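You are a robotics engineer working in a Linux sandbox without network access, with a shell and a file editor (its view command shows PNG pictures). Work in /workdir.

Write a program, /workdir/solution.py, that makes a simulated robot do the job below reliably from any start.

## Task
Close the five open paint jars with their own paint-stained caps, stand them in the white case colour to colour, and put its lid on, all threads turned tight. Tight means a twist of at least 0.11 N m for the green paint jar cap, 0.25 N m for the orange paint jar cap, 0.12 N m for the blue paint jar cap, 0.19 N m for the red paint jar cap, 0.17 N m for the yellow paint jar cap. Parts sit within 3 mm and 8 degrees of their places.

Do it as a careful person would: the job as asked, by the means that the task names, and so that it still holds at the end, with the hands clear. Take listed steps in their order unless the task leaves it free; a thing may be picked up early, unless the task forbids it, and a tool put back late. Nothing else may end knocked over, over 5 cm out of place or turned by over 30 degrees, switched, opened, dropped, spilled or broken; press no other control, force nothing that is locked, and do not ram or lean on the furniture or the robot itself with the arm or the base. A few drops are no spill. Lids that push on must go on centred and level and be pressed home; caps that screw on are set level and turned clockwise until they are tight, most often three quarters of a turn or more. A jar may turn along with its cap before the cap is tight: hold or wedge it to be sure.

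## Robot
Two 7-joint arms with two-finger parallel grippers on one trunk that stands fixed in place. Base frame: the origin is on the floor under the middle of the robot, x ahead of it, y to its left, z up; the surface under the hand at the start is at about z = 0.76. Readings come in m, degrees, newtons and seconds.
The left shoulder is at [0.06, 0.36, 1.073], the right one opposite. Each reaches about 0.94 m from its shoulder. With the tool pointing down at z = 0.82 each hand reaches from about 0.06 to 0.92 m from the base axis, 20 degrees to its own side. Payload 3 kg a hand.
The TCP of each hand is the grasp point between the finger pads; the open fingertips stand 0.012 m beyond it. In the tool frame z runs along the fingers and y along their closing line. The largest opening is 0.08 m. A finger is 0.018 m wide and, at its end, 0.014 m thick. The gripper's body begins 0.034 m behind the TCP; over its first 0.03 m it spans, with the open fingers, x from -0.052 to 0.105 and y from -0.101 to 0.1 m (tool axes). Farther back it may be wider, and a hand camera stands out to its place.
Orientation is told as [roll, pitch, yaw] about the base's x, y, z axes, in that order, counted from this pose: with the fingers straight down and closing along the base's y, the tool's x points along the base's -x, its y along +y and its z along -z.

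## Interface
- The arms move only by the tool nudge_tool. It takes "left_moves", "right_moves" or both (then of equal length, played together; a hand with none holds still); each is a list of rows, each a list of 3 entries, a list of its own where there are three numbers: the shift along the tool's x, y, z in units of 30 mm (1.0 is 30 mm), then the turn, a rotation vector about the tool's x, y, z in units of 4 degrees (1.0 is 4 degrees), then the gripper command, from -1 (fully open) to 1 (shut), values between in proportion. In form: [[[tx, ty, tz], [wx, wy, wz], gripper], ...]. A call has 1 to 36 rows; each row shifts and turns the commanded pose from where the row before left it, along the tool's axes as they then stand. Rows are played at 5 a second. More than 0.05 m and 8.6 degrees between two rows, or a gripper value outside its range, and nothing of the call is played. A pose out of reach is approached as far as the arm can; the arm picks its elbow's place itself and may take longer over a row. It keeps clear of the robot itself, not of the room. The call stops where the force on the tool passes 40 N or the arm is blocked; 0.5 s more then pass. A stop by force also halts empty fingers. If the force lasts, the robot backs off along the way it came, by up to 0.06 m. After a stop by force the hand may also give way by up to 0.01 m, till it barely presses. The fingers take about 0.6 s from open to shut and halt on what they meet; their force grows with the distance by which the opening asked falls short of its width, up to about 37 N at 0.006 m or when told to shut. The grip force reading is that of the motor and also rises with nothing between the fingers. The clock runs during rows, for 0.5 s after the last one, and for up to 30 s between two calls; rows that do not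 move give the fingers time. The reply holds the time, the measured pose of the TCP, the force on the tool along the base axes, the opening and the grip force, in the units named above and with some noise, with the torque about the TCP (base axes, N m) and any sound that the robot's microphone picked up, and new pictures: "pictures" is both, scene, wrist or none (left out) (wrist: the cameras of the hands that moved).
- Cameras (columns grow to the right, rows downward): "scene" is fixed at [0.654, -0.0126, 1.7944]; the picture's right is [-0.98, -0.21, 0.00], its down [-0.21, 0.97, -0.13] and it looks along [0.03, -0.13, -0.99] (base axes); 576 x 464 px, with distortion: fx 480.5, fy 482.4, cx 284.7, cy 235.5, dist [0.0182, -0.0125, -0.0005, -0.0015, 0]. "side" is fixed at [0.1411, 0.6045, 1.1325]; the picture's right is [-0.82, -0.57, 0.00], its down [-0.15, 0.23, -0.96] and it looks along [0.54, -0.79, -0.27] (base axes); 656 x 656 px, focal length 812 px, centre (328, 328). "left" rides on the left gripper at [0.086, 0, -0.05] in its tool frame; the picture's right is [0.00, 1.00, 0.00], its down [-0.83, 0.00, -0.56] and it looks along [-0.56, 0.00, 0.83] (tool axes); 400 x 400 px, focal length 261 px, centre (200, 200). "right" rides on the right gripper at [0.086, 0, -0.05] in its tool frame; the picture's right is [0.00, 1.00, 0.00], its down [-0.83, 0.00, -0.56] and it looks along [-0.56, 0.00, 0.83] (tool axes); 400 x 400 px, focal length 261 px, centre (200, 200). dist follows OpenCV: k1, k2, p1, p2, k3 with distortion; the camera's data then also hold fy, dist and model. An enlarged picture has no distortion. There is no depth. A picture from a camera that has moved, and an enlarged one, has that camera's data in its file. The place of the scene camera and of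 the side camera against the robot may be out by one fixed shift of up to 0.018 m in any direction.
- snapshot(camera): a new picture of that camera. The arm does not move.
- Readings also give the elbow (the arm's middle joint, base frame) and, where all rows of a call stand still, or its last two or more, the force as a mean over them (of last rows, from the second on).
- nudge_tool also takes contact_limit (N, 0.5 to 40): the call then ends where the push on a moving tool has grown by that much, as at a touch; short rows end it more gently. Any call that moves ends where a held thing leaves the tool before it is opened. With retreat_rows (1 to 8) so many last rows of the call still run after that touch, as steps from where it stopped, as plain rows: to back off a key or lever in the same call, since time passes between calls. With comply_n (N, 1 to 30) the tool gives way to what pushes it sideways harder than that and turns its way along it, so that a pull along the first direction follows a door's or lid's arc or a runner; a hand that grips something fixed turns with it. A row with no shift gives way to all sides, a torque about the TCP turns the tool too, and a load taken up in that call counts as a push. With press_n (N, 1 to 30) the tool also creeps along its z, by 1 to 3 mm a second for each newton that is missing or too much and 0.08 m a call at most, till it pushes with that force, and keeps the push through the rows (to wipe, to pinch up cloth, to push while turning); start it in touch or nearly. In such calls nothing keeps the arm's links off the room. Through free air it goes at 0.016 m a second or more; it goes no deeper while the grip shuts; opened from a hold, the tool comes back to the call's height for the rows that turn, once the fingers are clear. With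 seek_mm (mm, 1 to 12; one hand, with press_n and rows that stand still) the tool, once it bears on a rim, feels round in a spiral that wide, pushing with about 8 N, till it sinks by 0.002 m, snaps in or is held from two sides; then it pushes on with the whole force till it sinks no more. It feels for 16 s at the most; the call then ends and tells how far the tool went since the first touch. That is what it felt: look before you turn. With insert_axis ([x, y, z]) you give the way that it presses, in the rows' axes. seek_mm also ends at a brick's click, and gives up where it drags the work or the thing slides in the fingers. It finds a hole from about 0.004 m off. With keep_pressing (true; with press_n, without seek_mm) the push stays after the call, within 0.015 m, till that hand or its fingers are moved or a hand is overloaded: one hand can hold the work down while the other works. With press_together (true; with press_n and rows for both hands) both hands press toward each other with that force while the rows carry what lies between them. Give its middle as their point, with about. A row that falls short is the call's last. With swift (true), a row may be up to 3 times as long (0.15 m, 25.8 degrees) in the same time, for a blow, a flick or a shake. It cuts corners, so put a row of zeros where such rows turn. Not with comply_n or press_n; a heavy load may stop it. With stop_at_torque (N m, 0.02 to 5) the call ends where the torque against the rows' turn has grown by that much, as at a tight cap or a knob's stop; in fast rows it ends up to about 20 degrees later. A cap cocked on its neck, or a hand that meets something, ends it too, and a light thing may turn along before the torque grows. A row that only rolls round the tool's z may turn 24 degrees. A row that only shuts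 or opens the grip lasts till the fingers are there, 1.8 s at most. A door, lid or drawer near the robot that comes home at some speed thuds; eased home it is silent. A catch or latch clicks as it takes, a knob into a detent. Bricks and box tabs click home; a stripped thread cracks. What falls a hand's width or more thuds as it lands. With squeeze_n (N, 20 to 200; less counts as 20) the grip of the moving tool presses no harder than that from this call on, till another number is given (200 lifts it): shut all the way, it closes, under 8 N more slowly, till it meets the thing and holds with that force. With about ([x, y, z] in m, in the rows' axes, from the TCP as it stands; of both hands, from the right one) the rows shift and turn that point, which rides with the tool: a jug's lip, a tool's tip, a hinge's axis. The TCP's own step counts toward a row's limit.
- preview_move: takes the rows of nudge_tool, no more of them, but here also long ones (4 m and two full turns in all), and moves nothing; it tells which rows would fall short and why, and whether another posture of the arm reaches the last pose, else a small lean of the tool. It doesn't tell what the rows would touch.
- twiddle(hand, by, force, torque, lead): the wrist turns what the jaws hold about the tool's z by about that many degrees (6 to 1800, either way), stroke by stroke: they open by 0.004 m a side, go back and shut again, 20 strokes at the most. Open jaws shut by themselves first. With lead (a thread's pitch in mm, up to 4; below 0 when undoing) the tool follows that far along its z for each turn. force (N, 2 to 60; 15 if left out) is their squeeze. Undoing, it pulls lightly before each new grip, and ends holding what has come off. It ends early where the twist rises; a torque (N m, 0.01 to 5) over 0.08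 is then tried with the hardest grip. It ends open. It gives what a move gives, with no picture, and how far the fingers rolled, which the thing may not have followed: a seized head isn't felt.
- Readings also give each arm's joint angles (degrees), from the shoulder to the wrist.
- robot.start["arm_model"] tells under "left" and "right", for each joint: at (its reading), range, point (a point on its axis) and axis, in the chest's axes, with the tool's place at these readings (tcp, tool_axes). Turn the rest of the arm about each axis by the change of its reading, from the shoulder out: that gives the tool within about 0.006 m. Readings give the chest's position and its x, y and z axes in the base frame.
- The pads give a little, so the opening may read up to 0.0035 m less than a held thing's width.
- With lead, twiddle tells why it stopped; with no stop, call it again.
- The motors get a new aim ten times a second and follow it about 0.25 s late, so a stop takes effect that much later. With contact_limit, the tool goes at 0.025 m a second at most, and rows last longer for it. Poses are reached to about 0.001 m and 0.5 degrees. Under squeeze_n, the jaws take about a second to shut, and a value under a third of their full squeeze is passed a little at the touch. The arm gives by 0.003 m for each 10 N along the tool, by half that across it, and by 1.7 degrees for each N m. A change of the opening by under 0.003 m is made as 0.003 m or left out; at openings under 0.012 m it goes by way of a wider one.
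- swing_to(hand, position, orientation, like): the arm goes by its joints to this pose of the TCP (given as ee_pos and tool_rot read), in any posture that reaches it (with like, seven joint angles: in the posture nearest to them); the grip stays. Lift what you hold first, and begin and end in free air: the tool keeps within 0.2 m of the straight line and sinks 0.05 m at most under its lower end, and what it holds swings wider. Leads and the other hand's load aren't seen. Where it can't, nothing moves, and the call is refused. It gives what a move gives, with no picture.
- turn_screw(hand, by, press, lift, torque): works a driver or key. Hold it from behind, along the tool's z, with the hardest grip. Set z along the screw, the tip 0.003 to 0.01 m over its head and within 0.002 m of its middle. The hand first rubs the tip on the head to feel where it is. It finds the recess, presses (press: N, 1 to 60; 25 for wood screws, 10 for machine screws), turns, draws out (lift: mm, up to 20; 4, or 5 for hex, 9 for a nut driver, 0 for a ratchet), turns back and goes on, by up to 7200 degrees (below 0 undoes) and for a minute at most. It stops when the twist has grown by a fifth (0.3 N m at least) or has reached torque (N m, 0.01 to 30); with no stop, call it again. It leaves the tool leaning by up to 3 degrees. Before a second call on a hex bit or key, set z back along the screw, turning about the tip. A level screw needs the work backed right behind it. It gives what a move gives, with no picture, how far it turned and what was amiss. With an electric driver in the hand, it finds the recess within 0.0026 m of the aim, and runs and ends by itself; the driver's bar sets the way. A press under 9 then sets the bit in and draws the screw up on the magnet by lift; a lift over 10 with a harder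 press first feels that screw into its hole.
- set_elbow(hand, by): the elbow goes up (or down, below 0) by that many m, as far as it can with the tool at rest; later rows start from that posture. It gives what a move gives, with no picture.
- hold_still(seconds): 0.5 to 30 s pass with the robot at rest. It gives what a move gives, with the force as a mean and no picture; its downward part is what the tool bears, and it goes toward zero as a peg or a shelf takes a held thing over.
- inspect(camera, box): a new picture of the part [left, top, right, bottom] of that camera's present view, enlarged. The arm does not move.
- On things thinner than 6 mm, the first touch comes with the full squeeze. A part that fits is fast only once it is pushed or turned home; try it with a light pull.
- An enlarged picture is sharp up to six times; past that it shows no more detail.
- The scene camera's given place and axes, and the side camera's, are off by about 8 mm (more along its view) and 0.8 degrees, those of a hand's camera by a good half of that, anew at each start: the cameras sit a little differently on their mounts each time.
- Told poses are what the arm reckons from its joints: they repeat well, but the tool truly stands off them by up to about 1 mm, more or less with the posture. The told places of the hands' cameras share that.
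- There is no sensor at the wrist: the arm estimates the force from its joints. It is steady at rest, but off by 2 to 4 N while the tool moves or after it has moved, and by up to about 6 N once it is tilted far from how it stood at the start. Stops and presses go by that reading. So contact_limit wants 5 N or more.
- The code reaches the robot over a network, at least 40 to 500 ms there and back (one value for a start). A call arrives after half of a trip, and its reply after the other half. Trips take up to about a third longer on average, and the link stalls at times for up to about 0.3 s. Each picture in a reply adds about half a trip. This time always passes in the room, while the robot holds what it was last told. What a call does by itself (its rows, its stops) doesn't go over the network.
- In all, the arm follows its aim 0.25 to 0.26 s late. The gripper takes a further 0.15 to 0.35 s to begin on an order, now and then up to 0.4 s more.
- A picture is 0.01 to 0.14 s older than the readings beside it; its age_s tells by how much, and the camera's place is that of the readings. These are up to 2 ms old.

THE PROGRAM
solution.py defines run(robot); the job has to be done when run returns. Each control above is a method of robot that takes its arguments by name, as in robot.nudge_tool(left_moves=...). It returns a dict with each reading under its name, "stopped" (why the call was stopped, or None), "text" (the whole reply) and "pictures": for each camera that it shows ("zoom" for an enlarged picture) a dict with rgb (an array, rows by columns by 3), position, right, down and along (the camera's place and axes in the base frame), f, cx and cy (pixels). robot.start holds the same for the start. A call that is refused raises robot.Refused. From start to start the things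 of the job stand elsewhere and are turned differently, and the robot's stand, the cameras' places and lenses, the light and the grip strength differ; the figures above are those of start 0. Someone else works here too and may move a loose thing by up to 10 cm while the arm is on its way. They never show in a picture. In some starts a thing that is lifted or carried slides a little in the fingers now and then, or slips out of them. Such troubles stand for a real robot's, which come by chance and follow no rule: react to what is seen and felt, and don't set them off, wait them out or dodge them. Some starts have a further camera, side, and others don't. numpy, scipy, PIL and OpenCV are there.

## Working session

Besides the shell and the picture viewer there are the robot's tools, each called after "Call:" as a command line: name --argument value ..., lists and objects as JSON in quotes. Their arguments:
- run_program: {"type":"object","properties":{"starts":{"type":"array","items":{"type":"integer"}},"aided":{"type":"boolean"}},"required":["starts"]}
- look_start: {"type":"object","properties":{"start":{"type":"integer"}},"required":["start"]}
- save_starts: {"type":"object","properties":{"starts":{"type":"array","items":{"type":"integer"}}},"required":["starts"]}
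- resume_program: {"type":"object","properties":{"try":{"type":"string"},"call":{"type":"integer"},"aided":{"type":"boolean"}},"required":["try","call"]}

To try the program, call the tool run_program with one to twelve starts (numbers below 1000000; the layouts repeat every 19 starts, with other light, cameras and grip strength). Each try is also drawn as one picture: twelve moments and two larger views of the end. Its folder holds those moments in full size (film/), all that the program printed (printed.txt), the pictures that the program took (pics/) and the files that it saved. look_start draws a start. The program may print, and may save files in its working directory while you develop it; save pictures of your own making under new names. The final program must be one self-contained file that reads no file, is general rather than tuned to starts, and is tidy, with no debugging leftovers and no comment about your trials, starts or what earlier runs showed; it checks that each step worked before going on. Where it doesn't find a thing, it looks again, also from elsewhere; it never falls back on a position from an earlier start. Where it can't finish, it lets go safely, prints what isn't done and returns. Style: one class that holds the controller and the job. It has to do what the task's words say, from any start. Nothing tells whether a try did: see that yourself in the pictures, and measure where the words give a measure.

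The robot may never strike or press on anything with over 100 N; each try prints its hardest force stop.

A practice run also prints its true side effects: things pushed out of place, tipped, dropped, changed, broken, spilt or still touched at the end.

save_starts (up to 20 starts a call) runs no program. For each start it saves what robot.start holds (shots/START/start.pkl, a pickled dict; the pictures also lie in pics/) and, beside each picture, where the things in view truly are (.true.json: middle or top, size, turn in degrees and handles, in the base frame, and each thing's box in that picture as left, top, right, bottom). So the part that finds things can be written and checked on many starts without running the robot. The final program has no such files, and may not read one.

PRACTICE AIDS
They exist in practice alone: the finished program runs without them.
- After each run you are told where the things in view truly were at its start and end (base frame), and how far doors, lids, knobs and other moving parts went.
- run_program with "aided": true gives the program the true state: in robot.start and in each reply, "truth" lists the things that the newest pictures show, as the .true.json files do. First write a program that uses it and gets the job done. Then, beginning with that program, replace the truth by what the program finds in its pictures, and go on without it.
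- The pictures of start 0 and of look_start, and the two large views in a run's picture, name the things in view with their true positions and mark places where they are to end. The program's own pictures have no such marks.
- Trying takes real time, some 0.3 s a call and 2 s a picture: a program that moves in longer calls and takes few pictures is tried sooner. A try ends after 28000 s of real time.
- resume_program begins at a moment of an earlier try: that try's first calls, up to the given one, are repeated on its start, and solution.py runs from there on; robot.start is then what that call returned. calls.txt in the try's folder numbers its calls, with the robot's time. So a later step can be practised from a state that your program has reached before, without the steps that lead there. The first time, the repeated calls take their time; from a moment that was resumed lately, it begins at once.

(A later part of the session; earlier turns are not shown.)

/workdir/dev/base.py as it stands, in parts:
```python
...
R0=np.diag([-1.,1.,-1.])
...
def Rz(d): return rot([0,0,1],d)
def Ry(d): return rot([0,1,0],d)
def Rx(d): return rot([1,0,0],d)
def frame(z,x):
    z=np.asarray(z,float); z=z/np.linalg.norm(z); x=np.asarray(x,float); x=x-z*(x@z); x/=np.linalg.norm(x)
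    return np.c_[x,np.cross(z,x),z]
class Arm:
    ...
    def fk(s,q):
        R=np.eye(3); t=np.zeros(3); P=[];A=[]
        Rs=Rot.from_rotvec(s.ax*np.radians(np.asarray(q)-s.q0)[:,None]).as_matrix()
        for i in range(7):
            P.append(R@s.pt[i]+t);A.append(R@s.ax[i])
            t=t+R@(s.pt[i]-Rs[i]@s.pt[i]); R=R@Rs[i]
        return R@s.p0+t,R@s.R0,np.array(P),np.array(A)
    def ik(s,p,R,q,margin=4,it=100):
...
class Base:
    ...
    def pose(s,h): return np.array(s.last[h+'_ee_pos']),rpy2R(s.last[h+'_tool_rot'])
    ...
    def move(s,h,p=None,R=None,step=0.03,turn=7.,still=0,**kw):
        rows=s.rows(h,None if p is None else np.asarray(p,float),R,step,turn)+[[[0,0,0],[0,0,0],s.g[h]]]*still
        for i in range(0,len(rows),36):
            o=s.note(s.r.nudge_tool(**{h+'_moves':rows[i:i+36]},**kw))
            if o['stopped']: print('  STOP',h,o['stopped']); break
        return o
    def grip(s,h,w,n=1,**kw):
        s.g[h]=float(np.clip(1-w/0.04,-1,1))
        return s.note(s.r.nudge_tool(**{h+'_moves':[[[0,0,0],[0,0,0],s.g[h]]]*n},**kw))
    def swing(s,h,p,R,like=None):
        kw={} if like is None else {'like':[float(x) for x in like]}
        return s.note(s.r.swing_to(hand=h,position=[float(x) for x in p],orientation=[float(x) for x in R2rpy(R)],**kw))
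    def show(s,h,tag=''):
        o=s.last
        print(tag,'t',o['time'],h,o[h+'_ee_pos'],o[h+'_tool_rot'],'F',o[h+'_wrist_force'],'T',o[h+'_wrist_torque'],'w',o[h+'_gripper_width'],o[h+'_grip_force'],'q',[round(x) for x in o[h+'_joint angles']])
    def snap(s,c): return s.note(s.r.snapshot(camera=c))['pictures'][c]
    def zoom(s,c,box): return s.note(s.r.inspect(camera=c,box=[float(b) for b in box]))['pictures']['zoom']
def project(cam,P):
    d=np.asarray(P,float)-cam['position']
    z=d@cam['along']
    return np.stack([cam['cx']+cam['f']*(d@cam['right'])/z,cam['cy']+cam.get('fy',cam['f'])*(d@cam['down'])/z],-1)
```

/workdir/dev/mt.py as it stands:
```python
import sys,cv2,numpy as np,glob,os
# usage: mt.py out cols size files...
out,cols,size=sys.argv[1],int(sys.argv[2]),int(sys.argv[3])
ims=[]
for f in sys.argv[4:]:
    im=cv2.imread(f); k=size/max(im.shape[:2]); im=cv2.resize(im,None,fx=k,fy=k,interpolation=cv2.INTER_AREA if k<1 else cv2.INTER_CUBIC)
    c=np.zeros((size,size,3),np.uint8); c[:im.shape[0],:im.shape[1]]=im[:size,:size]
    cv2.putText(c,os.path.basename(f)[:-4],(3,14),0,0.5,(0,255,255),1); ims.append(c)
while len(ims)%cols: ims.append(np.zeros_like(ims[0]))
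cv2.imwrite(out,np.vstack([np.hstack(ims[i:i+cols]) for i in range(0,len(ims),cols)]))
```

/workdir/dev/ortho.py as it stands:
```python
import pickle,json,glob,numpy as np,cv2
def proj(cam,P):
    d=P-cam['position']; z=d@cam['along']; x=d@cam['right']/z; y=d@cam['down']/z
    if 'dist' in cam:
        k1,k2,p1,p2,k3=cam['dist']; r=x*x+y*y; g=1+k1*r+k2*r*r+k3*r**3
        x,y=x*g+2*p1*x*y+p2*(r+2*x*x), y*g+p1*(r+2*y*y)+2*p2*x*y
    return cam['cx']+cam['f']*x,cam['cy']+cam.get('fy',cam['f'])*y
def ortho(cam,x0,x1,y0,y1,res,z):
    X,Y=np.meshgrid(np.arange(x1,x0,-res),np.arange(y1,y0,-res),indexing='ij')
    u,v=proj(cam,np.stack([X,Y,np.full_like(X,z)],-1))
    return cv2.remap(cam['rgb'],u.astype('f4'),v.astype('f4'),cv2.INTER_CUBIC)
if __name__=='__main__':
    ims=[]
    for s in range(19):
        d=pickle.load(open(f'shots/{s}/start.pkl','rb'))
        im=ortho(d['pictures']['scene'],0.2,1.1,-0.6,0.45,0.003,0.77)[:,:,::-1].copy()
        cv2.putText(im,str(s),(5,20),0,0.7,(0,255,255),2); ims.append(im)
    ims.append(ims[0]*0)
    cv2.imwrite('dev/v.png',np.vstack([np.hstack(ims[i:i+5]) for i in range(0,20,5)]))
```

View /workdir/dev/v.png

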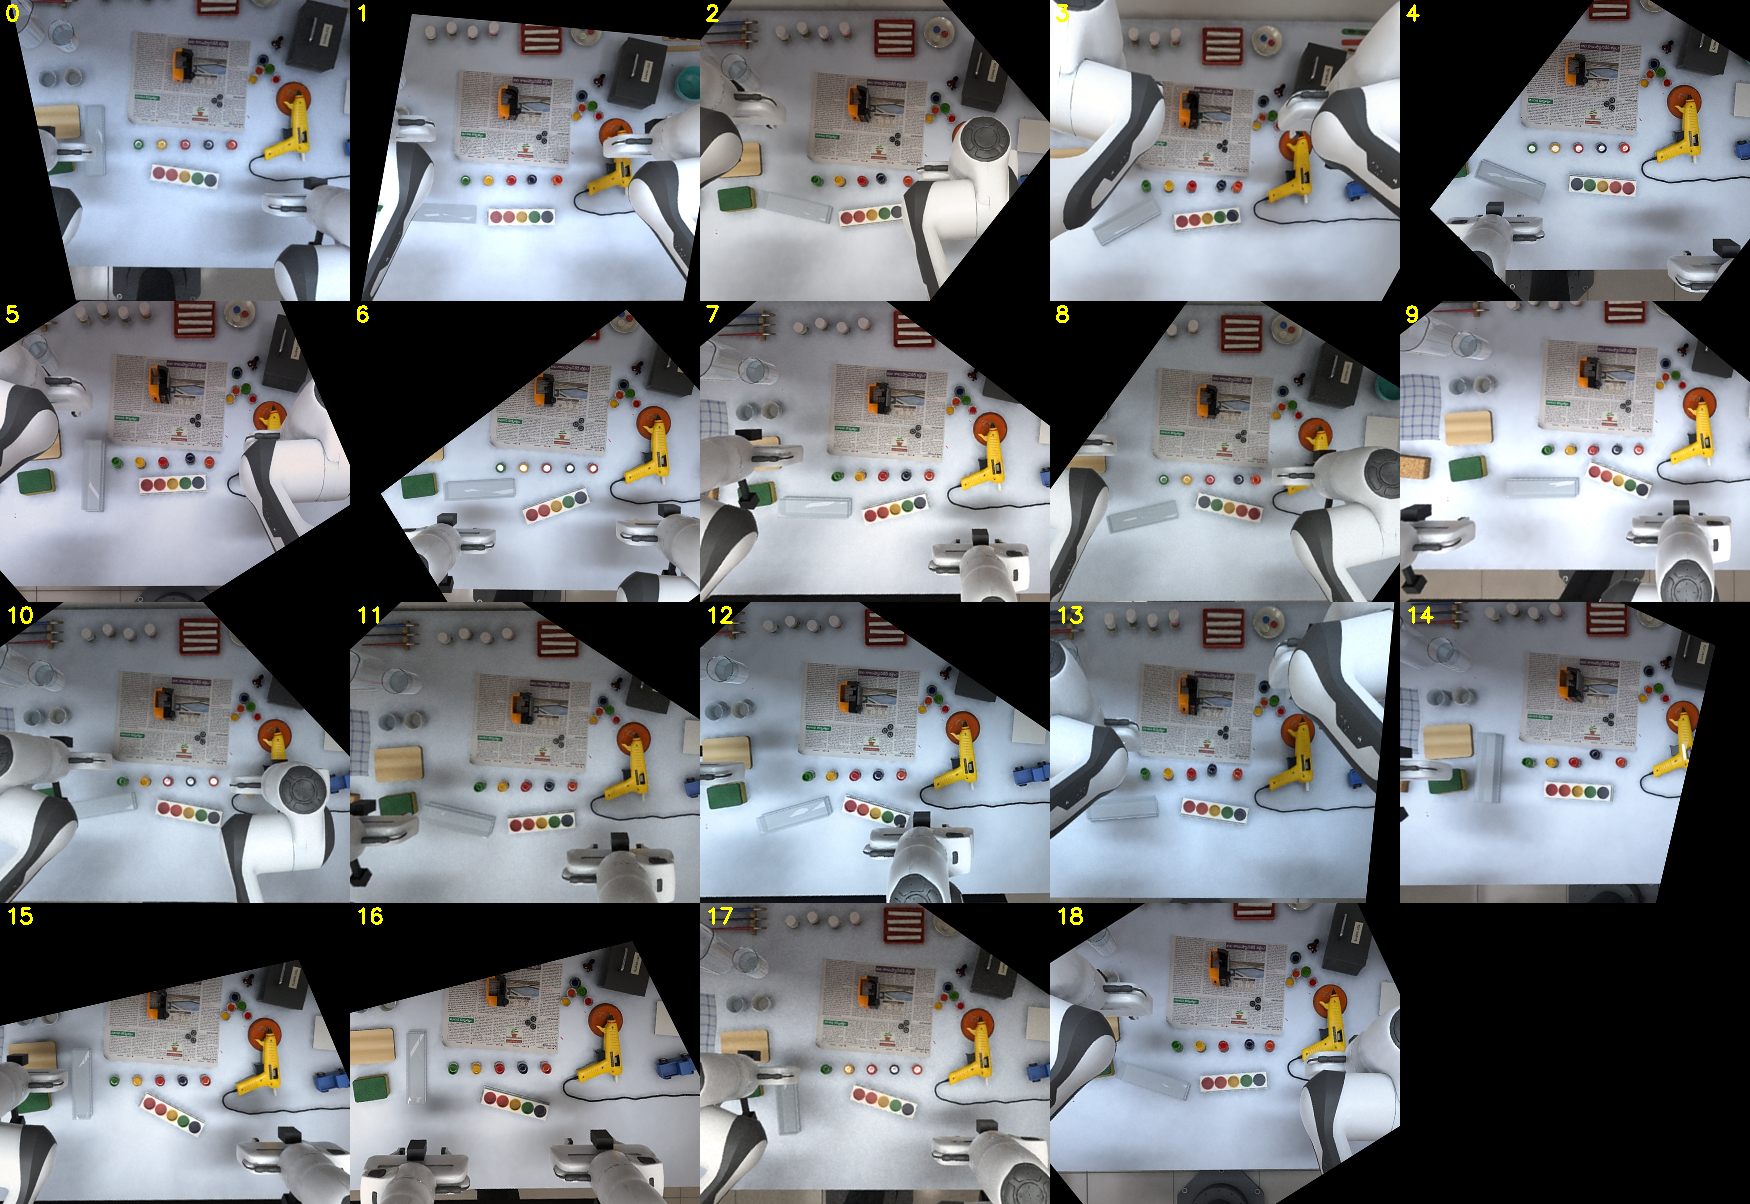

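```bash
cd /workdir; cat > dev/k1.py <<'E'
import sys; sys.path.insert(0,'dev')
from base import *
np.set_printoptions(precision=3,suppress=True,linewidth=160)
d=pickle.load(open('shots/0/start.pkl','rb'))
A={h:Arm(d['arm_model'][h],np.array(d['chest position'])) for h in('left','right')}
print(A['right'].fk([1.6, 47.7, 2.2, 76.4, -1.9, 56.0, 4.1])[0], 'told 0.7998,-0.3194,0.8706')
def path(h,poses,q=None):
    a=A[h]; q=a.q0 if q is None else q
    for p,R in poses:
        p0,Ra,_,_=a.fk(q); w=Rot.from_matrix(Ra.T@R).as_rotvec(); ok=True
        for t in np.linspace(0,1,15)[1:]:
            q,o=a.ik(p0+(np.array(p)-p0)*t,Ra@Rot.from_rotvec(w*t).as_matrix(),q); ok&=o
        print(h,p,ok,q.round(0),'elbow',a.fk(q)[2][3],'wrist',a.fk(q)[2][4])
    return q
for tilt in (0,20,30,40,50):
    R=Ry(-tilt)@Rz(180)@R0
    for x in np.arange(0.80,1.0,0.005):
        q,ok=A['right'].ik(np.array([x,-0.31,0.773]),R,[0,60,0,50,0,50,-176],margin=2)
        if not ok: break
        ql=q
    print(tilt,'max x',x-0.005,ql.round(0))
H=[0.42,-0.03,0.91]
for tilt in (0,40):
  path('right',[([0.7,-0.3,0.9],Rz(90)@R0),([0.7,-0.3,0.9],Ry(-tilt)@Rz(179)@R0),(H,Rx(90)@Ry(-tilt)@Rz(179)@R0)])
path('right',[(H,Rx(90)@R0)])
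path('left',[(H,frame([0,-1,0],[0,0,-1]))])
path('left',[(H,frame([0,-1,0],[0,0,1]))])
for a in (20,45):
  path('left',[(H,Rz(a)@frame([0,-1,0],[0,0,-1]))])
E
python3 dev/k1.py
```

```text
[ 0.8   -0.319  0.871] told 0.7998,-0.3194,0.8706
0 max x 0.8550000000000001 [   3.   76.    1.   40.   -1.   64. -176.]
20 max x 0.9150000000000001 [   4.   80.   -0.   38.   -1.   42. -175.]
30 max x 0.9350000000000002 [   4.   82.   -1.   38.   -2.   30. -175.]
40 max x 0.9500000000000002 [   4.   89.   -2.   32.   -2.   20. -173.]
50 max x 0.9500000000000002 [   5.   88.   -6.   39.   -1.    4. -171.]
right [0.7, -0.3, 0.9] True [ -3.  28.   9. 106.  -6.  46. -81.] elbow [ 0.282 -0.358  1.313] wrist [ 0.613 -0.314  1.107]
right [0.7, -0.3, 0.9] True [ -17.   30.   24.  106.  -16.   48. -163.] elbow [ 0.285 -0.392  1.308] wrist [ 0.615 -0.324  1.107]
right [0.42, -0.03, 0.91] False [ -68.   95.   68.  153.    3.    3. -205.] elbow [ 0.248 -0.621  1.015] wrist [ 0.345 -0.246  0.95 ]
right [0.7, -0.3, 0.9] True [ -3.  28.   9. 106.  -6.  46. -81.] elbow [ 0.282 -0.358  1.313] wrist [ 0.613 -0.314  1.107]
right [0.7, -0.3, 0.9] True [   4.   28.   -6.  111. -116.   -4.  -63.] elbow [ 0.28  -0.355  1.314] wrist [ 0.597 -0.379  1.084]
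right [0.42, -0.03, 0.91] False [ -80.   95.   57.  154. -160.   36.   -8.] elbow [ 0.184 -0.654  1.001] wrist [ 0.327 -0.303  0.897]
right [0.42, -0.03, 0.91] True [ 15.  19.   5. 146. 109.  84. -76.] elbow [ 0.233 -0.306  1.345] wrist [ 0.399 -0.237  0.996]
left [0.42, -0.03, 0.91] True [   7.   23.   21.  141.  114.   75. -168.] elbow [0.249 0.307 1.334] wrist [0.401 0.177 0.996]
left [0.42, -0.03, 0.91] True [  4.  23.  24. 141. 113.  74.  12.] elbow [0.252 0.313 1.333] wrist [0.402 0.177 0.996]
left [0.42, -0.03, 0.91] True [  12.   19.   22.  149.  142.   75. -177.] elbow [0.223 0.293 1.348] wrist [0.345 0.163 0.998]
left [0.42, -0.03, 0.91] False [136.  95. -58. 155.  28. -29. 100.] elbow [-0.114  0.093  1.002] wrist [0.258 0.173 0.904]
```

```bash
cd /workdir; cat > dev/e2.py <<'E'
def run(robot):
    b=Base(robot); T=b.truth
    c=np.array(T['green paint jar cap']['centre'])
    pics=[]
    t0=time.time()
    b.move('right',[0.60,-0.30,0.98],R0)
    for p,R in [(c+[0.03,0,0.17],Ry(10)@R0),(c+[0.0,0.06,0.17],Rz(-60)@R0),(c+[0,-0.02,0.17],Rz(60)@R0),(c+[-0.05,-0.02,0.17],Rz(120)@R0),(c+[-0.05,0.0,0.17],Ry(-25)@Rz(179)@R0)]:
        b.move('right',p,R); b.show('right'); pics.append(b.snap('right'))
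    pickle.dump(pics,open('pics.pkl','wb'))
    print('real',time.time()-t0)
    # touch the table with the tilted hand
    b.move('right',[0.55,-0.30,0.95],Rz(179)@R0)
    b.grip('right',0.04)
    for tilt in (0,30,45,55,65):
        R=Ry(-tilt)@Rz(179)@R0
        b.move('right',[0.66,-0.62+0.0,0.95],R) if False else None
    b.move('right',[0.45,-0.30,0.95],Rz(90)@R0)
    for tilt in (0,30,45,55,65):
        R=Rx(tilt)@Rz(90)@R0
        b.move('right',[0.37,-0.1,0.88],R)
        b.move('right',[0.37,-0.1,0.83],R)
        o=b.move('right',[0.37,-0.1,0.765],R,step=0.003,contact_limit=6); b.show('right',f'tilt {tilt}')
        if tilt in(55,): b.snap('side')
        b.move('right',[0.37,-0.1,0.88],R)
    print('real',time.time()-t0)
E
cat dev/base.py dev/e2.py > solution.py
```

```text
(no output)
```

Call:
run_program --starts '[1]' --aided true

```text
start 1: the program ran to its end; ended at 59 s after 35 calls; force stops 3, the hardest at 40 N; side effects: none; picture: runs/004_start1/film.png
truly, at the start (base frame, m): paint case middle [0.456, -0.066, 0.769], turned -90.0 degrees; red paint jar middle [0.565, -0.036, 0.779], turned -90.0 degrees; orange paint jar middle [0.565, -0.172, 0.779], turned -90.0 degrees; yellow paint jar middle [0.565, 0.032, 0.779], turned -90.0 degrees; green paint jar middle [0.565, 0.1, 0.779], turned -90.0 degrees; blue paint jar middle [0.567, -0.097, 0.779], turned -89.0 degrees; paint case lid middle [0.469, 0.17, 0.782], turned -93.0 degrees; red paint jar cap middle [0.758, -0.302, 0.766], turned -90.0 degrees; orange paint jar cap middle [0.784, -0.252, 0.766], turned -90.0 degrees; yellow paint jar cap middle [0.758, -0.235, 0.766], turned -90.0 degrees; green paint jar cap middle [0.788, -0.283, 0.766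], turned -90.0 degrees; blue paint jar cap middle [0.819, -0.252, 0.766], turned -89.0 degrees; glue gun trigger middle [0.601, -0.332, 0.78], slid to -0.0 (shut 0.0, open 0.014); glue gun stand middle [0.68, -0.335, 0.79], turned to 0.0 degrees (shut 0.0, open 80.0); glue gun middle [0.617, -0.316, 0.782], turned 7.0 degrees; clay saucer middle [0.701, -0.355, 0.767], turned -90.0 degrees
truly, at the end (base frame, m): paint case middle [0.456, -0.066, 0.769], turned -90.0 degrees; red paint jar middle [0.565, -0.036, 0.779], turned -90.0 degrees; orange paint jar middle [0.565, -0.172, 0.779], turned -90.0 degrees; yellow paint jar middle [0.565, 0.032, 0.779], turned -90.0 degrees; green paint jar middle [0.565, 0.1, 0.779], turned -90.0 degrees; blue paint jar middle [0.567, -0.097, 0.779], turned -89.0 degrees; paint case lid middle [0.469, 0.17, 0.782], turned -93.0 degrees; red paint jar cap middle [0.758, -0.302, 0.766], turned -90.0 degrees; orange paint jar cap middle [0.784, -0.252, 0.766], turned -90.0 degrees; yellow paint jar cap middle [0.758, -0.235, 0.766], turned -90.0 degrees; green paint jar cap middle [0.788, -0.283, 0.766], turned -90.0 degrees; blue paint jar cap middle [0.819, -0.252, 0.766], turned -89.0 degrees; wooden plaque middle [0.63, 0.345, 0.766], turned -86.0 degrees; mixing cup middle [0.76, 0.29, 0.776], turned -90.0 degrees; sponge middle [0.51, 0.34, 0.776]; toy wheel middle [0.684, -0.138, 0.763], turned -90.0 degrees
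truly, parts that move: glue gun trigger slides from 0 (shut) to 14 (open) mm: -0 at the start, -0 to -0 on the way, -0 at the end; glue gun stand turns from 0 (shut) to 80 (open) degrees: 0 at the start, 0 to 0 on the way, 0 at the end; steel box lid turns from 0 (shut) to 105 (open) degrees: -0 at the start, -0 to -0 on the way, -0 at the end; rear axle turns from 0 (shut) to 360 (open) degrees: 0 at the start, 0 to 0 on the way, 0 at the end
5, -0.19] w 0.08 0.1 q [5, 62, 2, 40, 0, 88, 6]
 t 6.5 right [0.7888, -0.223, 0.936] [0.0, -0.1, -60.2] F [-2.5, -1.1, 0.3] T [0.49, -0.36, -0.03] w 0.08 0.1 q [16, 43, -8, 75, 6, 62, 68]
 t 10.9 right [0.7882, -0.3028, 0.9363] [0.0, 0.0, 60.4] F [-2.6, 0.6, 2.9] T [0.13, -0.24, -0.1] w 0.08 0.1 q [-4, 41, 12, 79, -9, 61, -51]
 t 13.6 right [0.7374, -0.3031, 0.936] [0.0, 0.0, 120.0] F [-0.9, -1.4, 2.0] T [0.45, -0.08, -0.13] w 0.08 0.0 q [-15, 33, 23, 95, -15, 55, -106]
 t 16.5 right [0.7382, -0.2828, 0.9362] [-0.4, 25.0, 178.8] F [-1.9, 0.4, 1.8] T [0.14, -0.1, -0.19] w 0.08 0.0 q [-20, 27, 26, 113, -38, 20, -145]
real 15.064797401428223
  STOP right stopped in row 22 (right hand): the force on the tool changed by as much as was asked; the commanded pose now lies on the row's line, as far along as the tool got
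tilt 0 t 31.7 right [0.3702, -0.0999, 0.7724] [-0.2, -0.1, 90.0] F [-3.0, -0.4, 3.0] T [0.23, -0.37, -0.14] w 0.04 0.1 q [-87, -28, 139, 148, 60, 20, -94]
  STOP right stopped in row 20 (right hand): the force on the tool passed its limit at 40 N (the readings are from after the stop); the commanded pose is now the measured one
tilt 30 t 40.4 right [0.3705, -0.1001, 0.7753] [0.2, -30.0, 89.7] F [-3.8, -0.3, 2.8] T [0.23, -0.38, -0.19] w 0.0398 0.1 q [-10, 29, 48, 145, 106, 5, -164]
  STOP right stopped in row 14 (right hand): the force on the tool changed by as much as was asked; the commanded pose now lies on the row's line, as far along as the tool got
tilt 45 t 47.8 right [0.3709, -0.1006, 0.7929] [0.2, -44.7, 89.5] F [-2.4, -0.7, 0.0] T [0.31, -0.19, -0.2] w 0.04 0.0 q [-18, 25, 48, 149, 106, 23, -169]
  STOP right stopped in row 9 (right hand): the force on the tool changed by as much as was asked; the commanded pose now lies on the row's line, as far along as the tool got
tilt 55 t 53.6 right [0.3696, -0.1006, 0.8103] [0.0, -54.9, 89.8] F [-3.5, -1.4, -1.0] T [0.57, -0.41, -0.19] w 0.04 0.0 q [-24, 23, 48, 152, 104, 35, -171]
  STOP right stopped in row 2 (right hand): the force on the tool passed its limit at 40 N (the readings are from after the stop); the commanded pose is now the measured one
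  STOP right stopped in row 2 (right hand): the force on the tool passed its limit at 40 N (the readings are from after the stop); the commanded pose is now the measured one
tilt 65 t 58.4 right [0.3692, -0.1001, 0.8301] [0.8, -65.0, 89.0] F [-0.9, -0.9, -2.3] T [0.64, -0.05, 0.14] w 0.04 0.0 q [-29, 22, 47, 154, 100, 47, -172]
real 45.64324378967285
```

```bash
cd /workdir; R=$(ls -d runs/* | tail -1); cat $R/printed.txt; ls $R; python3 dev/mt.py dev/v.png 3 600 $(ls $R/pics/*.png | tail -6)
```

```text
 t 3.9 right [0.8174, -0.2832, 0.9361] [0.0, 9.9, 0.0] F [-3.1, -0.4, 0.9] T [0.36, -0.25, -0.19] w 0.08 0.1 q [5, 62, 2, 40, 0, 88, 6]
 t 6.5 right [0.7888, -0.223, 0.936] [0.0, -0.1, -60.2] F [-2.5, -1.1, 0.3] T [0.49, -0.36, -0.03] w 0.08 0.1 q [16, 43, -8, 75, 6, 62, 68]
 t 10.9 right [0.7882, -0.3028, 0.9363] [0.0, 0.0, 60.4] F [-2.6, 0.6, 2.9] T [0.13, -0.24, -0.1] w 0.08 0.1 q [-4, 41, 12, 79, -9, 61, -51]
 t 13.6 right [0.7374, -0.3031, 0.936] [0.0, 0.0, 120.0] F [-0.9, -1.4, 2.0] T [0.45, -0.08, -0.13] w 0.08 0.0 q [-15, 33, 23, 95, -15, 55, -106]
 t 16.5 right [0.7382, -0.2828, 0.9362] [-0.4, 25.0, 178.8] F [-1.9, 0.4, 1.8] T [0.14, -0.1, -0.19] w 0.08 0.0 q [-20, 27, 26, 113, -38, 20, -145]
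real 15.064797401428223
  STOP right stopped in row 22 (right hand): the force on the tool changed by as much as was asked; the commanded pose now lies on the row's line, as far along as the tool got
tilt 0 t 31.7 right [0.3702, -0.0999, 0.7724] [-0.2, -0.1, 90.0] F [-3.0, -0.4, 3.0] T [0.23, -0.37, -0.14] w 0.04 0.1 q [-87, -28, 139, 148, 60, 20, -94]
  STOP right stopped in row 20 (right hand): the force on the tool passed its limit at 40 N (the readings are from after the stop); the commanded pose is now the measured one
tilt 30 t 40.4 right [0.3705, -0.1001, 0.7753] [0.2, -30.0, 89.7] F [-3.8, -0.3, 2.8] T [0.23, -0.38, -0.19] w 0.0398 0.1 q [-10, 29, 48, 145, 106, 5, -164]
  STOP right stopped in row 14 (right hand): the force on the tool changed by as much as was asked; the commanded pose now lies on the row's line, as far along as the tool got
tilt 45 t 47.8 right [0.3709, -0.1006, 0.7929] [0.2, -44.7, 89.5] F [-2.4, -0.7, 0.0] T [0.31, -0.19, -0.2] w 0.04 0.0 q [-18, 25, 48, 149, 106, 23, -169]
  STOP right stopped in row 9 (right hand): the force on the tool changed by as much as was asked; the commanded pose now lies on the row's line, as far along as the tool got
tilt 55 t 53.6 right [0.3696, -0.1006, 0.8103] [0.0, -54.9, 89.8] F [-3.5, -1.4, -1.0] T [0.57, -0.41, -0.19] w 0.04 0.0 q [-24, 23, 48, 152, 104, 35, -171]
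  STOP right stopped in row 2 (right hand): the force on the tool passed its limit at 40 N (the readings are from after the stop); the commanded pose is now the measured one
  STOP right stopped in row 2 (right hand): the force on the tool passed its limit at 40 N (the readings are from after the stop); the commanded pose is now the measured one
tilt 65 t 58.4 right [0.3692, -0.1001, 0.8301] [0.8, -65.0, 89.0] F [-0.9, -0.9, -2.3] T [0.64, -0.05, 0.14] w 0.04 0.0 q [-29, 22, 47, 154, 100, 47, -172]
real 45.64324378967285
calls.txt
film
film.png
pics
pics.pkl
printed.txt
solution.py
```

View /workdir/dev/v.png

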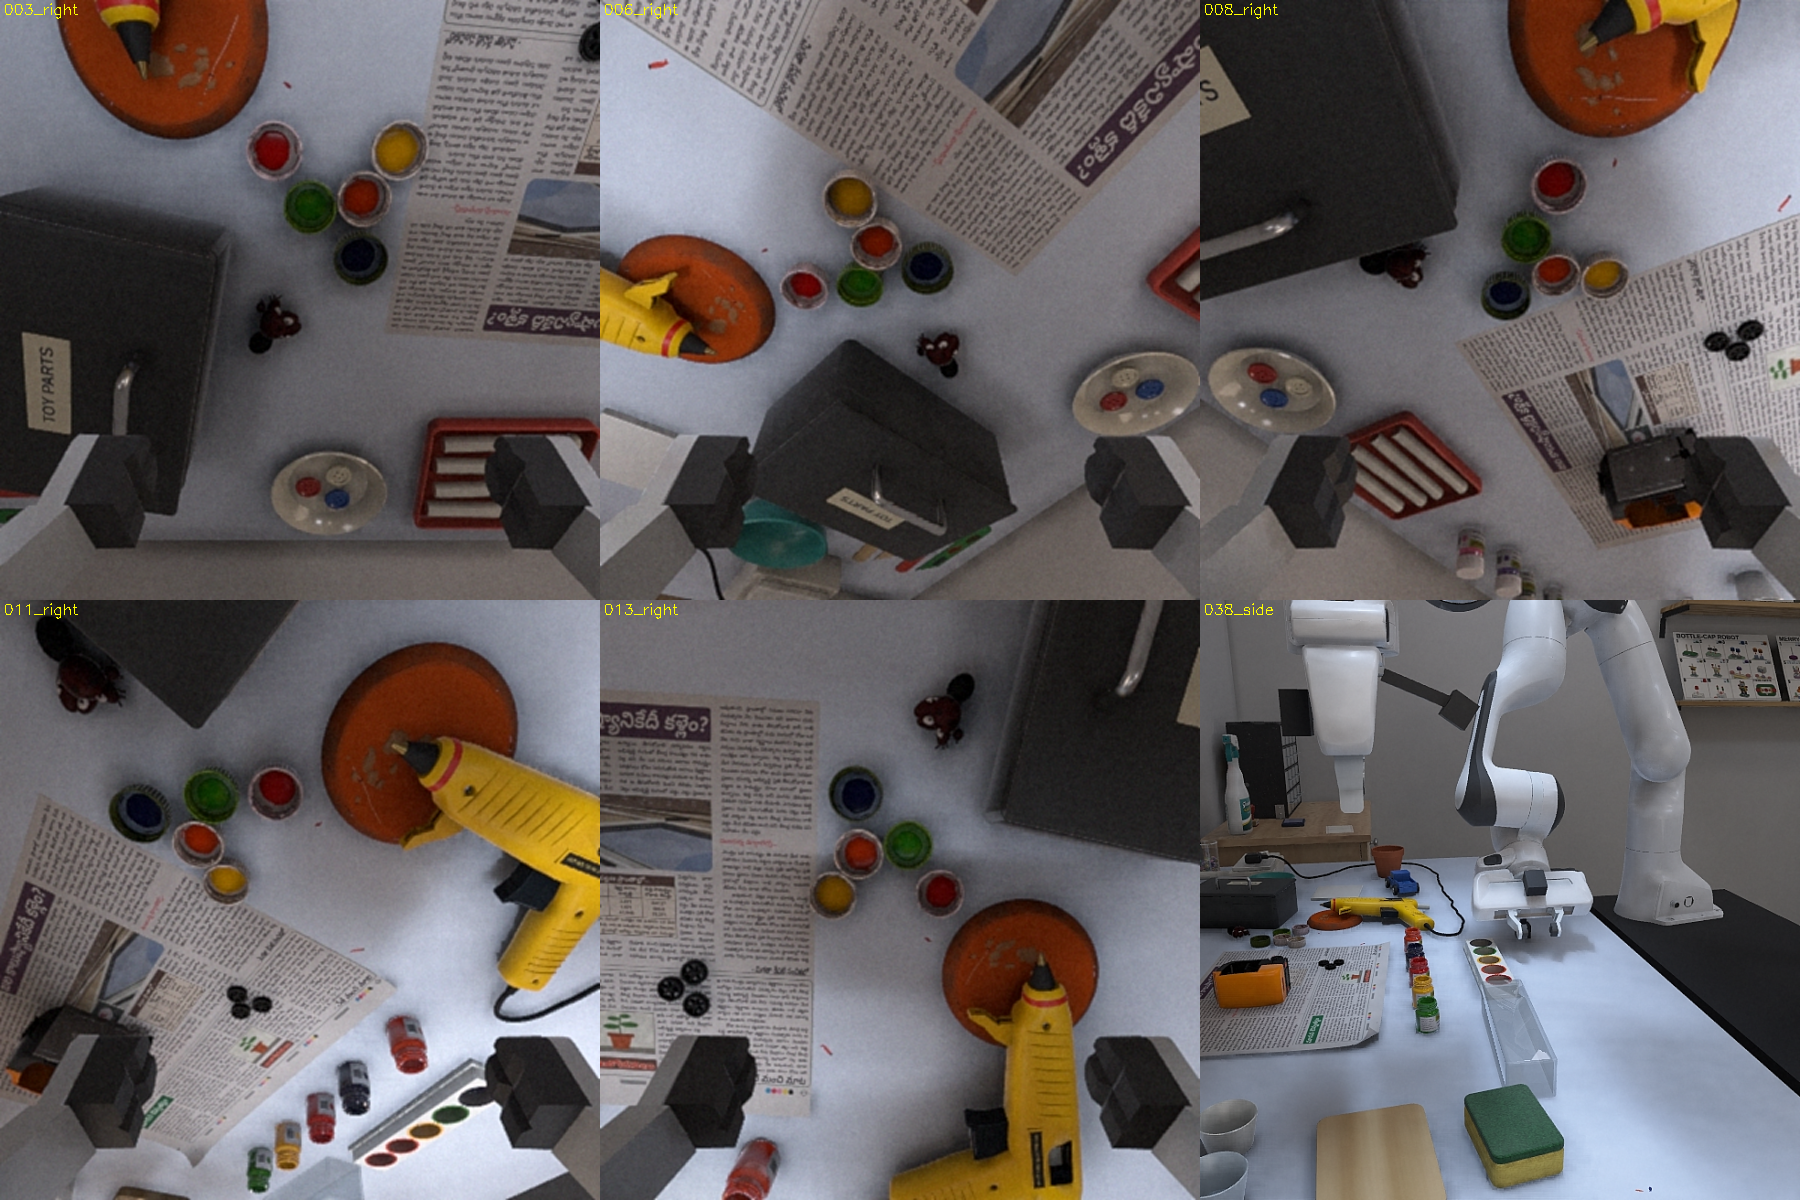

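```bash
cd /workdir; cat > dev/tri.py <<'E'
import sys; sys.path.insert(0,'dev')
from base import *
np.set_printoptions(precision=4,suppress=True,linewidth=160)
P=pickle.load(open('runs/004_start1/pics.pkl','rb'))
def ray(c,u,v):
    d=c['along']+c['right']*(u-c['cx'])/c['f']+c['down']*(v-c['cy'])/c['f']; return d/np.linalg.norm(d)
def tri(obs):
    A=np.zeros((3,3));b=np.zeros(3)
    for i,u,v in obs:
        d=ray(P[i],(u%600)*2/3,(v%600)*2/3); M=np.eye(3)-np.outer(d,d); A+=M;b+=M@P[i]['position']
    return np.linalg.solve(A,b)
print('red cap',tri([(0,273,150),(1,803,286),(2,1558,180),(3,277,790),(4,940,890)]))
print('box top corner',tri([(0,220,243),(2,1457,225),(3,194,725),(4,1000,822)]))
print('box far top corner',tri([(0,180,512),(1,1015,512)]))
print('nozzle',tri([(0,142,76),(1,716,351),(2,1582,45),(3,392,745),(4,1039,952)]))
print('gun screw',tri([(3,470,790),(4,1046,1025)]))
print('figure',tri([(0,285,320),(1,940,350),(2,1405,270),(3,85,690),(4,935,720)]))
print('handle',tri([(0,130,368),(2,1300,213),(4,1122,688)]))
from ortho import ortho
ims=[ortho(P[i],0.62,0.92,-0.45,-0.15,0.0006,z)[:,:,::-1].copy() for i,z in [(0,0.76),(4,0.76),(3,0.80)]]
for im in ims:
    for k in range(0,500,83): cv2.line(im,(int(k*1.004),0),(int(k*1.004),8),(0,255,255)); cv2.line(im,(0,int(k*1.004)),(8,int(k*1.004)),(0,255,255))
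cv2.imwrite('dev/v.png',np.hstack(ims))
E
python3 dev/tri.py
```

```text
red cap [ 0.7556 -0.3032  0.7613]
box top corner [ 0.7991 -0.3271  0.8149]
box far top corner [ 0.9612 -0.3566  0.8356]
nozzle [ 0.7222 -0.3597  0.7916]
gun screw [ 0.6838 -0.3649  0.8067]
figure [ 0.8632 -0.3     0.7661]
handle [ 0.8476 -0.3682  0.8426]
```

```bash
cd /workdir; cat > dev/g1.py <<'E'
import sys,json,glob,itertools; sys.path.insert(0,'dev')
from base import *
np.set_printoptions(precision=4,suppress=True,linewidth=160)
def truth(s):
    T={}
    for f in glob.glob(f'shots/{s}/pics/*.true.json'):
        for t in json.load(open(f))['things']: T[t['name']]=t
    return T
def boxpts(x,y,z,d=0.004):
    g=[np.linspace(a,b,max(2,int((b-a)/d)+1)) for a,b in(x,y,z)]
    P=np.stack(np.meshgrid(*g,indexing='ij'),-1).reshape(-1,3)
    m=np.zeros(len(P),bool)
    for i,(a,b) in enumerate((x,y,z)): m|=np.isclose(P[:,i],a)|np.isclose(P[:,i],b)
    return P[m]
body=boxpts((-1,1),(-0.102,0.102),(-0.12,-0.034),0.006) if 0 else None
B=boxpts((-0.02,0.02),(-0.102,0.102),(-0.09,-0.034),0.005); B[:,0]*=1+(-0.034-B[:,2])/0.086*0.55
B=np.r_[B,boxpts((-0.054,-0.03),(-0.02,0.02),(-0.086,-0.048),0.006),boxpts((0.07,0.104),(-0.015,0.015),(-0.085,-0.05),0.006)]
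def fingers(w):
    F=boxpts((-0.009,0.009),(0,0.014),(-0.034,0.012),0.003); F[:,1]*=1+np.clip(-0.008-F[:,2],0,1)/0.026*0.85; F[:,1]+=w/2
    return np.r_[F,F*[1,-1,1]]
def cyl(P,c,r,h):
    a=np.linalg.norm(P[:,:2]-c[:2],axis=1)-r; b=P[:,2]-0.76-h
    return np.where((a>0)|(b>0),np.hypot(np.maximum(a,0),np.maximum(b,0)),np.maximum(a,b)).min()
def obst(P,o):
    P=P-o
    q=(P[:,:2]-[0.797,-0.325])@Rz(-10)[:2,:2]; a=np.stack([-q[:,0],q[:,1],P[:,2]-0.825],1)
    box=np.where((a>0).any(1),np.linalg.norm(np.maximum(a,0),axis=1),a.max(1)).min()
    t=np.linspace(0,0.15,40); C=np.array([0.724,-0.359,0.7916])-np.outer(t,[0.99,0.12,0.06]); r=np.interp(t,[0,0.022,0.04,0.06],[0.002,0.009,0.015,0.018])
    gun=(np.linalg.norm(P[:,None]-C,axis=2)-r).min()
    gun=min(gun,cyl(P,np.array([0.68,-0.33]),0.012,0.037))
    return box,gun,min(cyl(P,np.array([0.701,-0.355]),0.048,0.014),cyl(P,np.array([0.863,-0.30]),0.02,0.025))
if __name__=='__main__':
  for s in map(int,sys.argv[1:]):
    d=pickle.load(open(f'shots/{s}/start.pkl','rb')); arm=Arm(d['arm_model']['right'],np.array(d['chest position'])); T=truth(s)
    caps={c:np.array(T[c+' paint jar cap']['centre']) for c in 'yellow orange blue green red'.split()}
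    o=caps['red']-[0.758,-0.302,0.766]; res={c:[] for c in caps}
    for c,p in caps.items():
        F=fingers(T[c+' paint jar cap']['size'][0]+0.005)
        for yaw in range(-110,215,10):
            for tilt in range(-20,50,5):
                R=Rz(yaw)@Ry(tilt)@R0
                tcp=np.r_[p[:2],0.76+0.003+0.012*np.cos(np.radians(tilt))+0.009*abs(np.sin(np.radians(tilt)))]
                tcp[:2]-=R[:2,2]/np.cos(np.radians(tilt))*(tcp[2]-0.768)
                w=tcp-0.207*R[:,2]-[0.06,-0.36,1.073]; ww=w-R[:,2]*(w@R[:,2]); w=w-0.088*ww/np.linalg.norm(ww)
                reach=0.7195-np.linalg.norm(w)
                if reach<0.004: continue
                PF=F@R.T+tcp; PB=B@R.T+tcp
                ob=obst(np.r_[PF,PB],o)
                res[c].append((yaw,tilt,reach,ob,{k:cyl(PF,v,T[k+' paint jar cap']['size'][0]/2,0.012) for k,v in caps.items() if k!=c},PB[:,2].min()-0.76))
    best=[]
    for order in itertools.permutations(caps):
        sc=[]
        for i,c in enumerate(order):
            v=[(min(min(r[3]),r[5]-0.008,*[2*r[4][k] for k in order[i+1:]]),r[:4],min([r[4][k] for k in order[i+1:]]+[1])) for r in res[c]]
            sc.append(max(v,key=lambda a:a[0]))
        best.append((sorted(a[0] for a in sc),order,sc))
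    best.sort(key=lambda a:a[0],reverse=True)
    for b in best[:2]:
        print(s,b[1])
        for c,a in zip(b[1],b[2]): print('    ',c,'%.4f'%a[0],a[1][:2],'reach %.3f'%a[1][2],np.array(a[1][3]),'cap %.4f'%a[2])
E
python3 dev/g1.py 0 18 1
```

```text
0 ('yellow', 'orange', 'red', 'green', 'blue')
     yellow 0.0207 (140, 30) reach 0.059 [0.0629 0.0207 0.0357] cap 0.0116
     orange 0.0114 (130, 40) reach 0.034 [0.0583 0.024  0.0318] cap 0.0057
     red 0.0042 (0, -5) reach 0.021 [0.0042 0.0173 0.0042] cap 0.0057
     green 0.0075 (180, 40) reach 0.071 [0.0109 0.0103 0.0075] cap 0.0050
     blue 0.0233 (140, 30) reach 0.008 [0.0307 0.0276 0.0233] cap 1.0000
0 ('yellow', 'red', 'orange', 'green', 'blue')
     yellow 0.0207 (140, 30) reach 0.059 [0.0629 0.0207 0.0357] cap 0.0116
     red 0.0042 (0, -5) reach 0.021 [0.0042 0.0173 0.0042] cap 0.0057
     orange 0.0114 (130, 40) reach 0.034 [0.0583 0.024  0.0318] cap 0.0057
     green 0.0075 (180, 40) reach 0.071 [0.0109 0.0103 0.0075] cap 0.0050
     blue 0.0233 (140, 30) reach 0.008 [0.0307 0.0276 0.0233] cap 1.0000
18 ('yellow', 'orange', 'red', 'green', 'blue')
     yellow 0.0207 (140, 30) reach 0.059 [0.0629 0.0207 0.0357] cap 0.0116
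     orange 0.0114 (130, 40) reach 0.034 [0.0583 0.024  0.0318] cap 0.0057
     red 0.0042 (0, -5) reach 0.021 [0.0042 0.0173 0.0042] cap 0.0057
     green 0.0116 (160, 15) reach 0.018 [0.0143 0.0116 0.0306] cap 0.0073
     blue 0.0172 (150, 35) reach 0.008 [0.0172 0.0424 0.0216] cap 1.0000
18 ('yellow', 'red', 'orange', 'green', 'blue')
     yellow 0.0207 (140, 30) reach 0.059 [0.0629 0.0207 0.0357] cap 0.0116
     red 0.0042 (0, -5) reach 0.021 [0.0042 0.0173 0.0042] cap 0.0057
     orange 0.0114 (130, 40) reach 0.034 [0.0583 0.024  0.0318] cap 0.0057
     green 0.0116 (160, 15) reach 0.018 [0.0143 0.0116 0.0306] cap 0.0073
     blue 0.0172 (150, 35) reach 0.008 [0.0172 0.0424 0.0216] cap 1.0000
1 ('yellow', 'green', 'red', 'orange', 'blue')
     yellow 0.0209 (-30, 15) reach 0.048 [0.037  0.0209 0.0306] cap 0.0108
     green 0.0064 (-110, -10) reach 0.052 [0.0076 0.0591 0.0214] cap 0.0032
     red 0.0090 (80, 35) reach 0.054 [0.0139 0.0408 0.009 ] cap 0.0205
     orange 0.0174 (-10, -15) reach 0.114 [0.0174 0.0194 0.0306] cap 0.0110
     blue 0.0345 (120, 20) reach 0.056 [0.0346 0.0481 0.0346] cap 1.0000
1 ('green', 'yellow', 'red', 'orange', 'blue')
     green 0.0064 (-110, -10) reach 0.052 [0.0076 0.0591 0.0214] cap 0.0032
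     yellow 0.0209 (-30, 15) reach 0.048 [0.037  0.0209 0.0306] cap 0.0108
     red 0.0090 (80, 35) reach 0.054 [0.0139 0.0408 0.009 ] cap 0.0205
     orange 0.0174 (-10, -15) reach 0.114 [0.0174 0.0194 0.0306] cap 0.0110
     blue 0.0345 (120, 20) reach 0.056 [0.0346 0.0481 0.0346] cap 1.0000
```

```bash
cd /workdir; cat >> dev/base.py <<'E'
def unit(v): return np.asarray(v,float)/np.linalg.norm(v)
UP=np.array([0,0,1.])
def mk(b):
    st=b.r.start
    if 'arm_model' not in st: st=pickle.load(open('/workdir/shots/1/start.pkl','rb'))
    b.arm={h:Arm(st['arm_model'][h],np.array(st['chest position'])) for h in('left','right')}
def goto(b,h,p,R,seed):
    q,ok=b.arm[h].ik(np.asarray(p,float),R,seed)
    o=b.swing(h,p,R,q)
    if o['stopped']: print('  SWING STOP',o['stopped'])
    return o
def tr(b,*names,cam='scene'):
    b.truth={}; b.snap(cam)
    for n in names:
        t=b.truth.get(n); print('   truth',n,t and (t['centre'],t.get('yaw'),t.get('tilt'),t.get('foot_top_z')))
def zs(b,P,half=45,cam='side'):
    c=pickle.load(open('/workdir/shots/%d/start.pkl'%START,'rb'))['pictures'][cam]
    u=project(c,P); b.zoom(cam,[u[0]-half,u[1]-half,u[0]+half,u[1]+half])
E
cat > dev/e3.py <<'E'
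START=1
def run(robot):
    b=Base(robot); T=dict(b.truth); mk(b)
    col='yellow'; cap=col+' paint jar cap'; jar=col+' paint jar'
    c=np.array(T[cap]['centre']); yaw,tilt=140,30
    R=Rz(yaw)@Ry(tilt)@R0
    tcp=np.r_[c[:2],0.76+0.002+0.012*np.cos(np.radians(tilt))+0.009*abs(np.sin(np.radians(tilt)))]
    tcp[:2]-=R[:2,2]/np.cos(np.radians(tilt))*(tcp[2]-0.768)
    goto(b,'right',tcp+[0,0,0.13],R,[0,40,0,90,0,40,-130]); b.show('right','above')
    b.grip('right',0.037)
    b.move('right',tcp+[0,0,0.03],R); b.move('right',tcp,R,step=0.005,contact_limit=6); b.show('right','down')
    b.snap('right')
    b.grip('right',0.0,squeeze_n=20); b.show('right','gripped')
    p,Rg=b.pose('right'); ct=Rg.T@(c-p)
    b.move('right',p+[0,0,0.13],R); b.show('right','lifted'); b.snap('right')
    H=np.array([0.36,-0.03,0.90])
    Rh=Rx(90)@Rz(90)@Ry(tilt)@R0
    goto(b,'right',H-Rh@ct+[0,0,0.06],Rh,[15,19,5,146,109,84,-166]); b.show('right','hand-over')
    b.move('right',H-Rh@ct,Rh)
    Rl=Rx(-90)@R0
    goto(b,'left',H+[0,0.07,0.06],Rl,[7,23,21,141,114,75,-78]); b.show('left','ready')
    b.grip('left',0.044)
    b.move('left',H+[0,0.04,0],Rl); b.show('left','ready'); b.snap('left')
    b.move('left',H+[0,0.008,0],Rl,step=0.005,contact_limit=6); b.show('left','in'); b.show('right')
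    b.grip('left',0.0,squeeze_n=20); b.show('left','gripped'); b.show('right'); b.snap('left'); b.snap('right')
    b.grip('right',0.044); 
    p,_=b.pose('right'); b.move('right',p+[0,-0.06,0],Rh); b.snap('left')
    W=np.array([0.36,0.0,0.76])
    goto(b,'right',[0.45,-0.33,0.95],Rz(60)@R0,[0,10,0,130,0,50,-60]); b.show('right','away')
    goto(b,'left',W+[0,0,0.12],R0,[40,10,0,140,0,50,40]); b.show('left','down')
    b.move('left',W+[0,0,0.025],R0)
    b.move('left',W+[0,0,0.010],R0,step=0.002,contact_limit=5); b.show('left','set')
    b.grip('left',0.044); b.move('left',W+[0,0.0,0.08],R0); b.move('left',W+[0.05,0.3,0.2],R0); b.show('left')
    tr(b,cap); c=np.array(b.truth[cap]['centre'])
    R=Rz(150)@R0
    b.move('right',c+[0,0,0.10],R); b.show('right'); b.snap('right')
    b.move('right',np.r_[c[:2],0.80],R); b.move('right',np.r_[c[:2],0.7745],R,step=0.005,contact_limit=6)
    b.grip('right',0,squeeze_n=200); b.show('right','gripped')
    j=np.array(T[jar]['centre'])
    b.move('right',np.r_[c[:2],0.84],R); b.move('right',np.r_[j[:2],0.84],R); b.snap('right')
    b.move('right',np.r_[j[:2],0.816],R); b.show('right','over jar'); zs(b,j+[0,0,0.015])
    print('calls to here')
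E
cat dev/base.py dev/e3.py > solution.py
```

```text
(no output)
```

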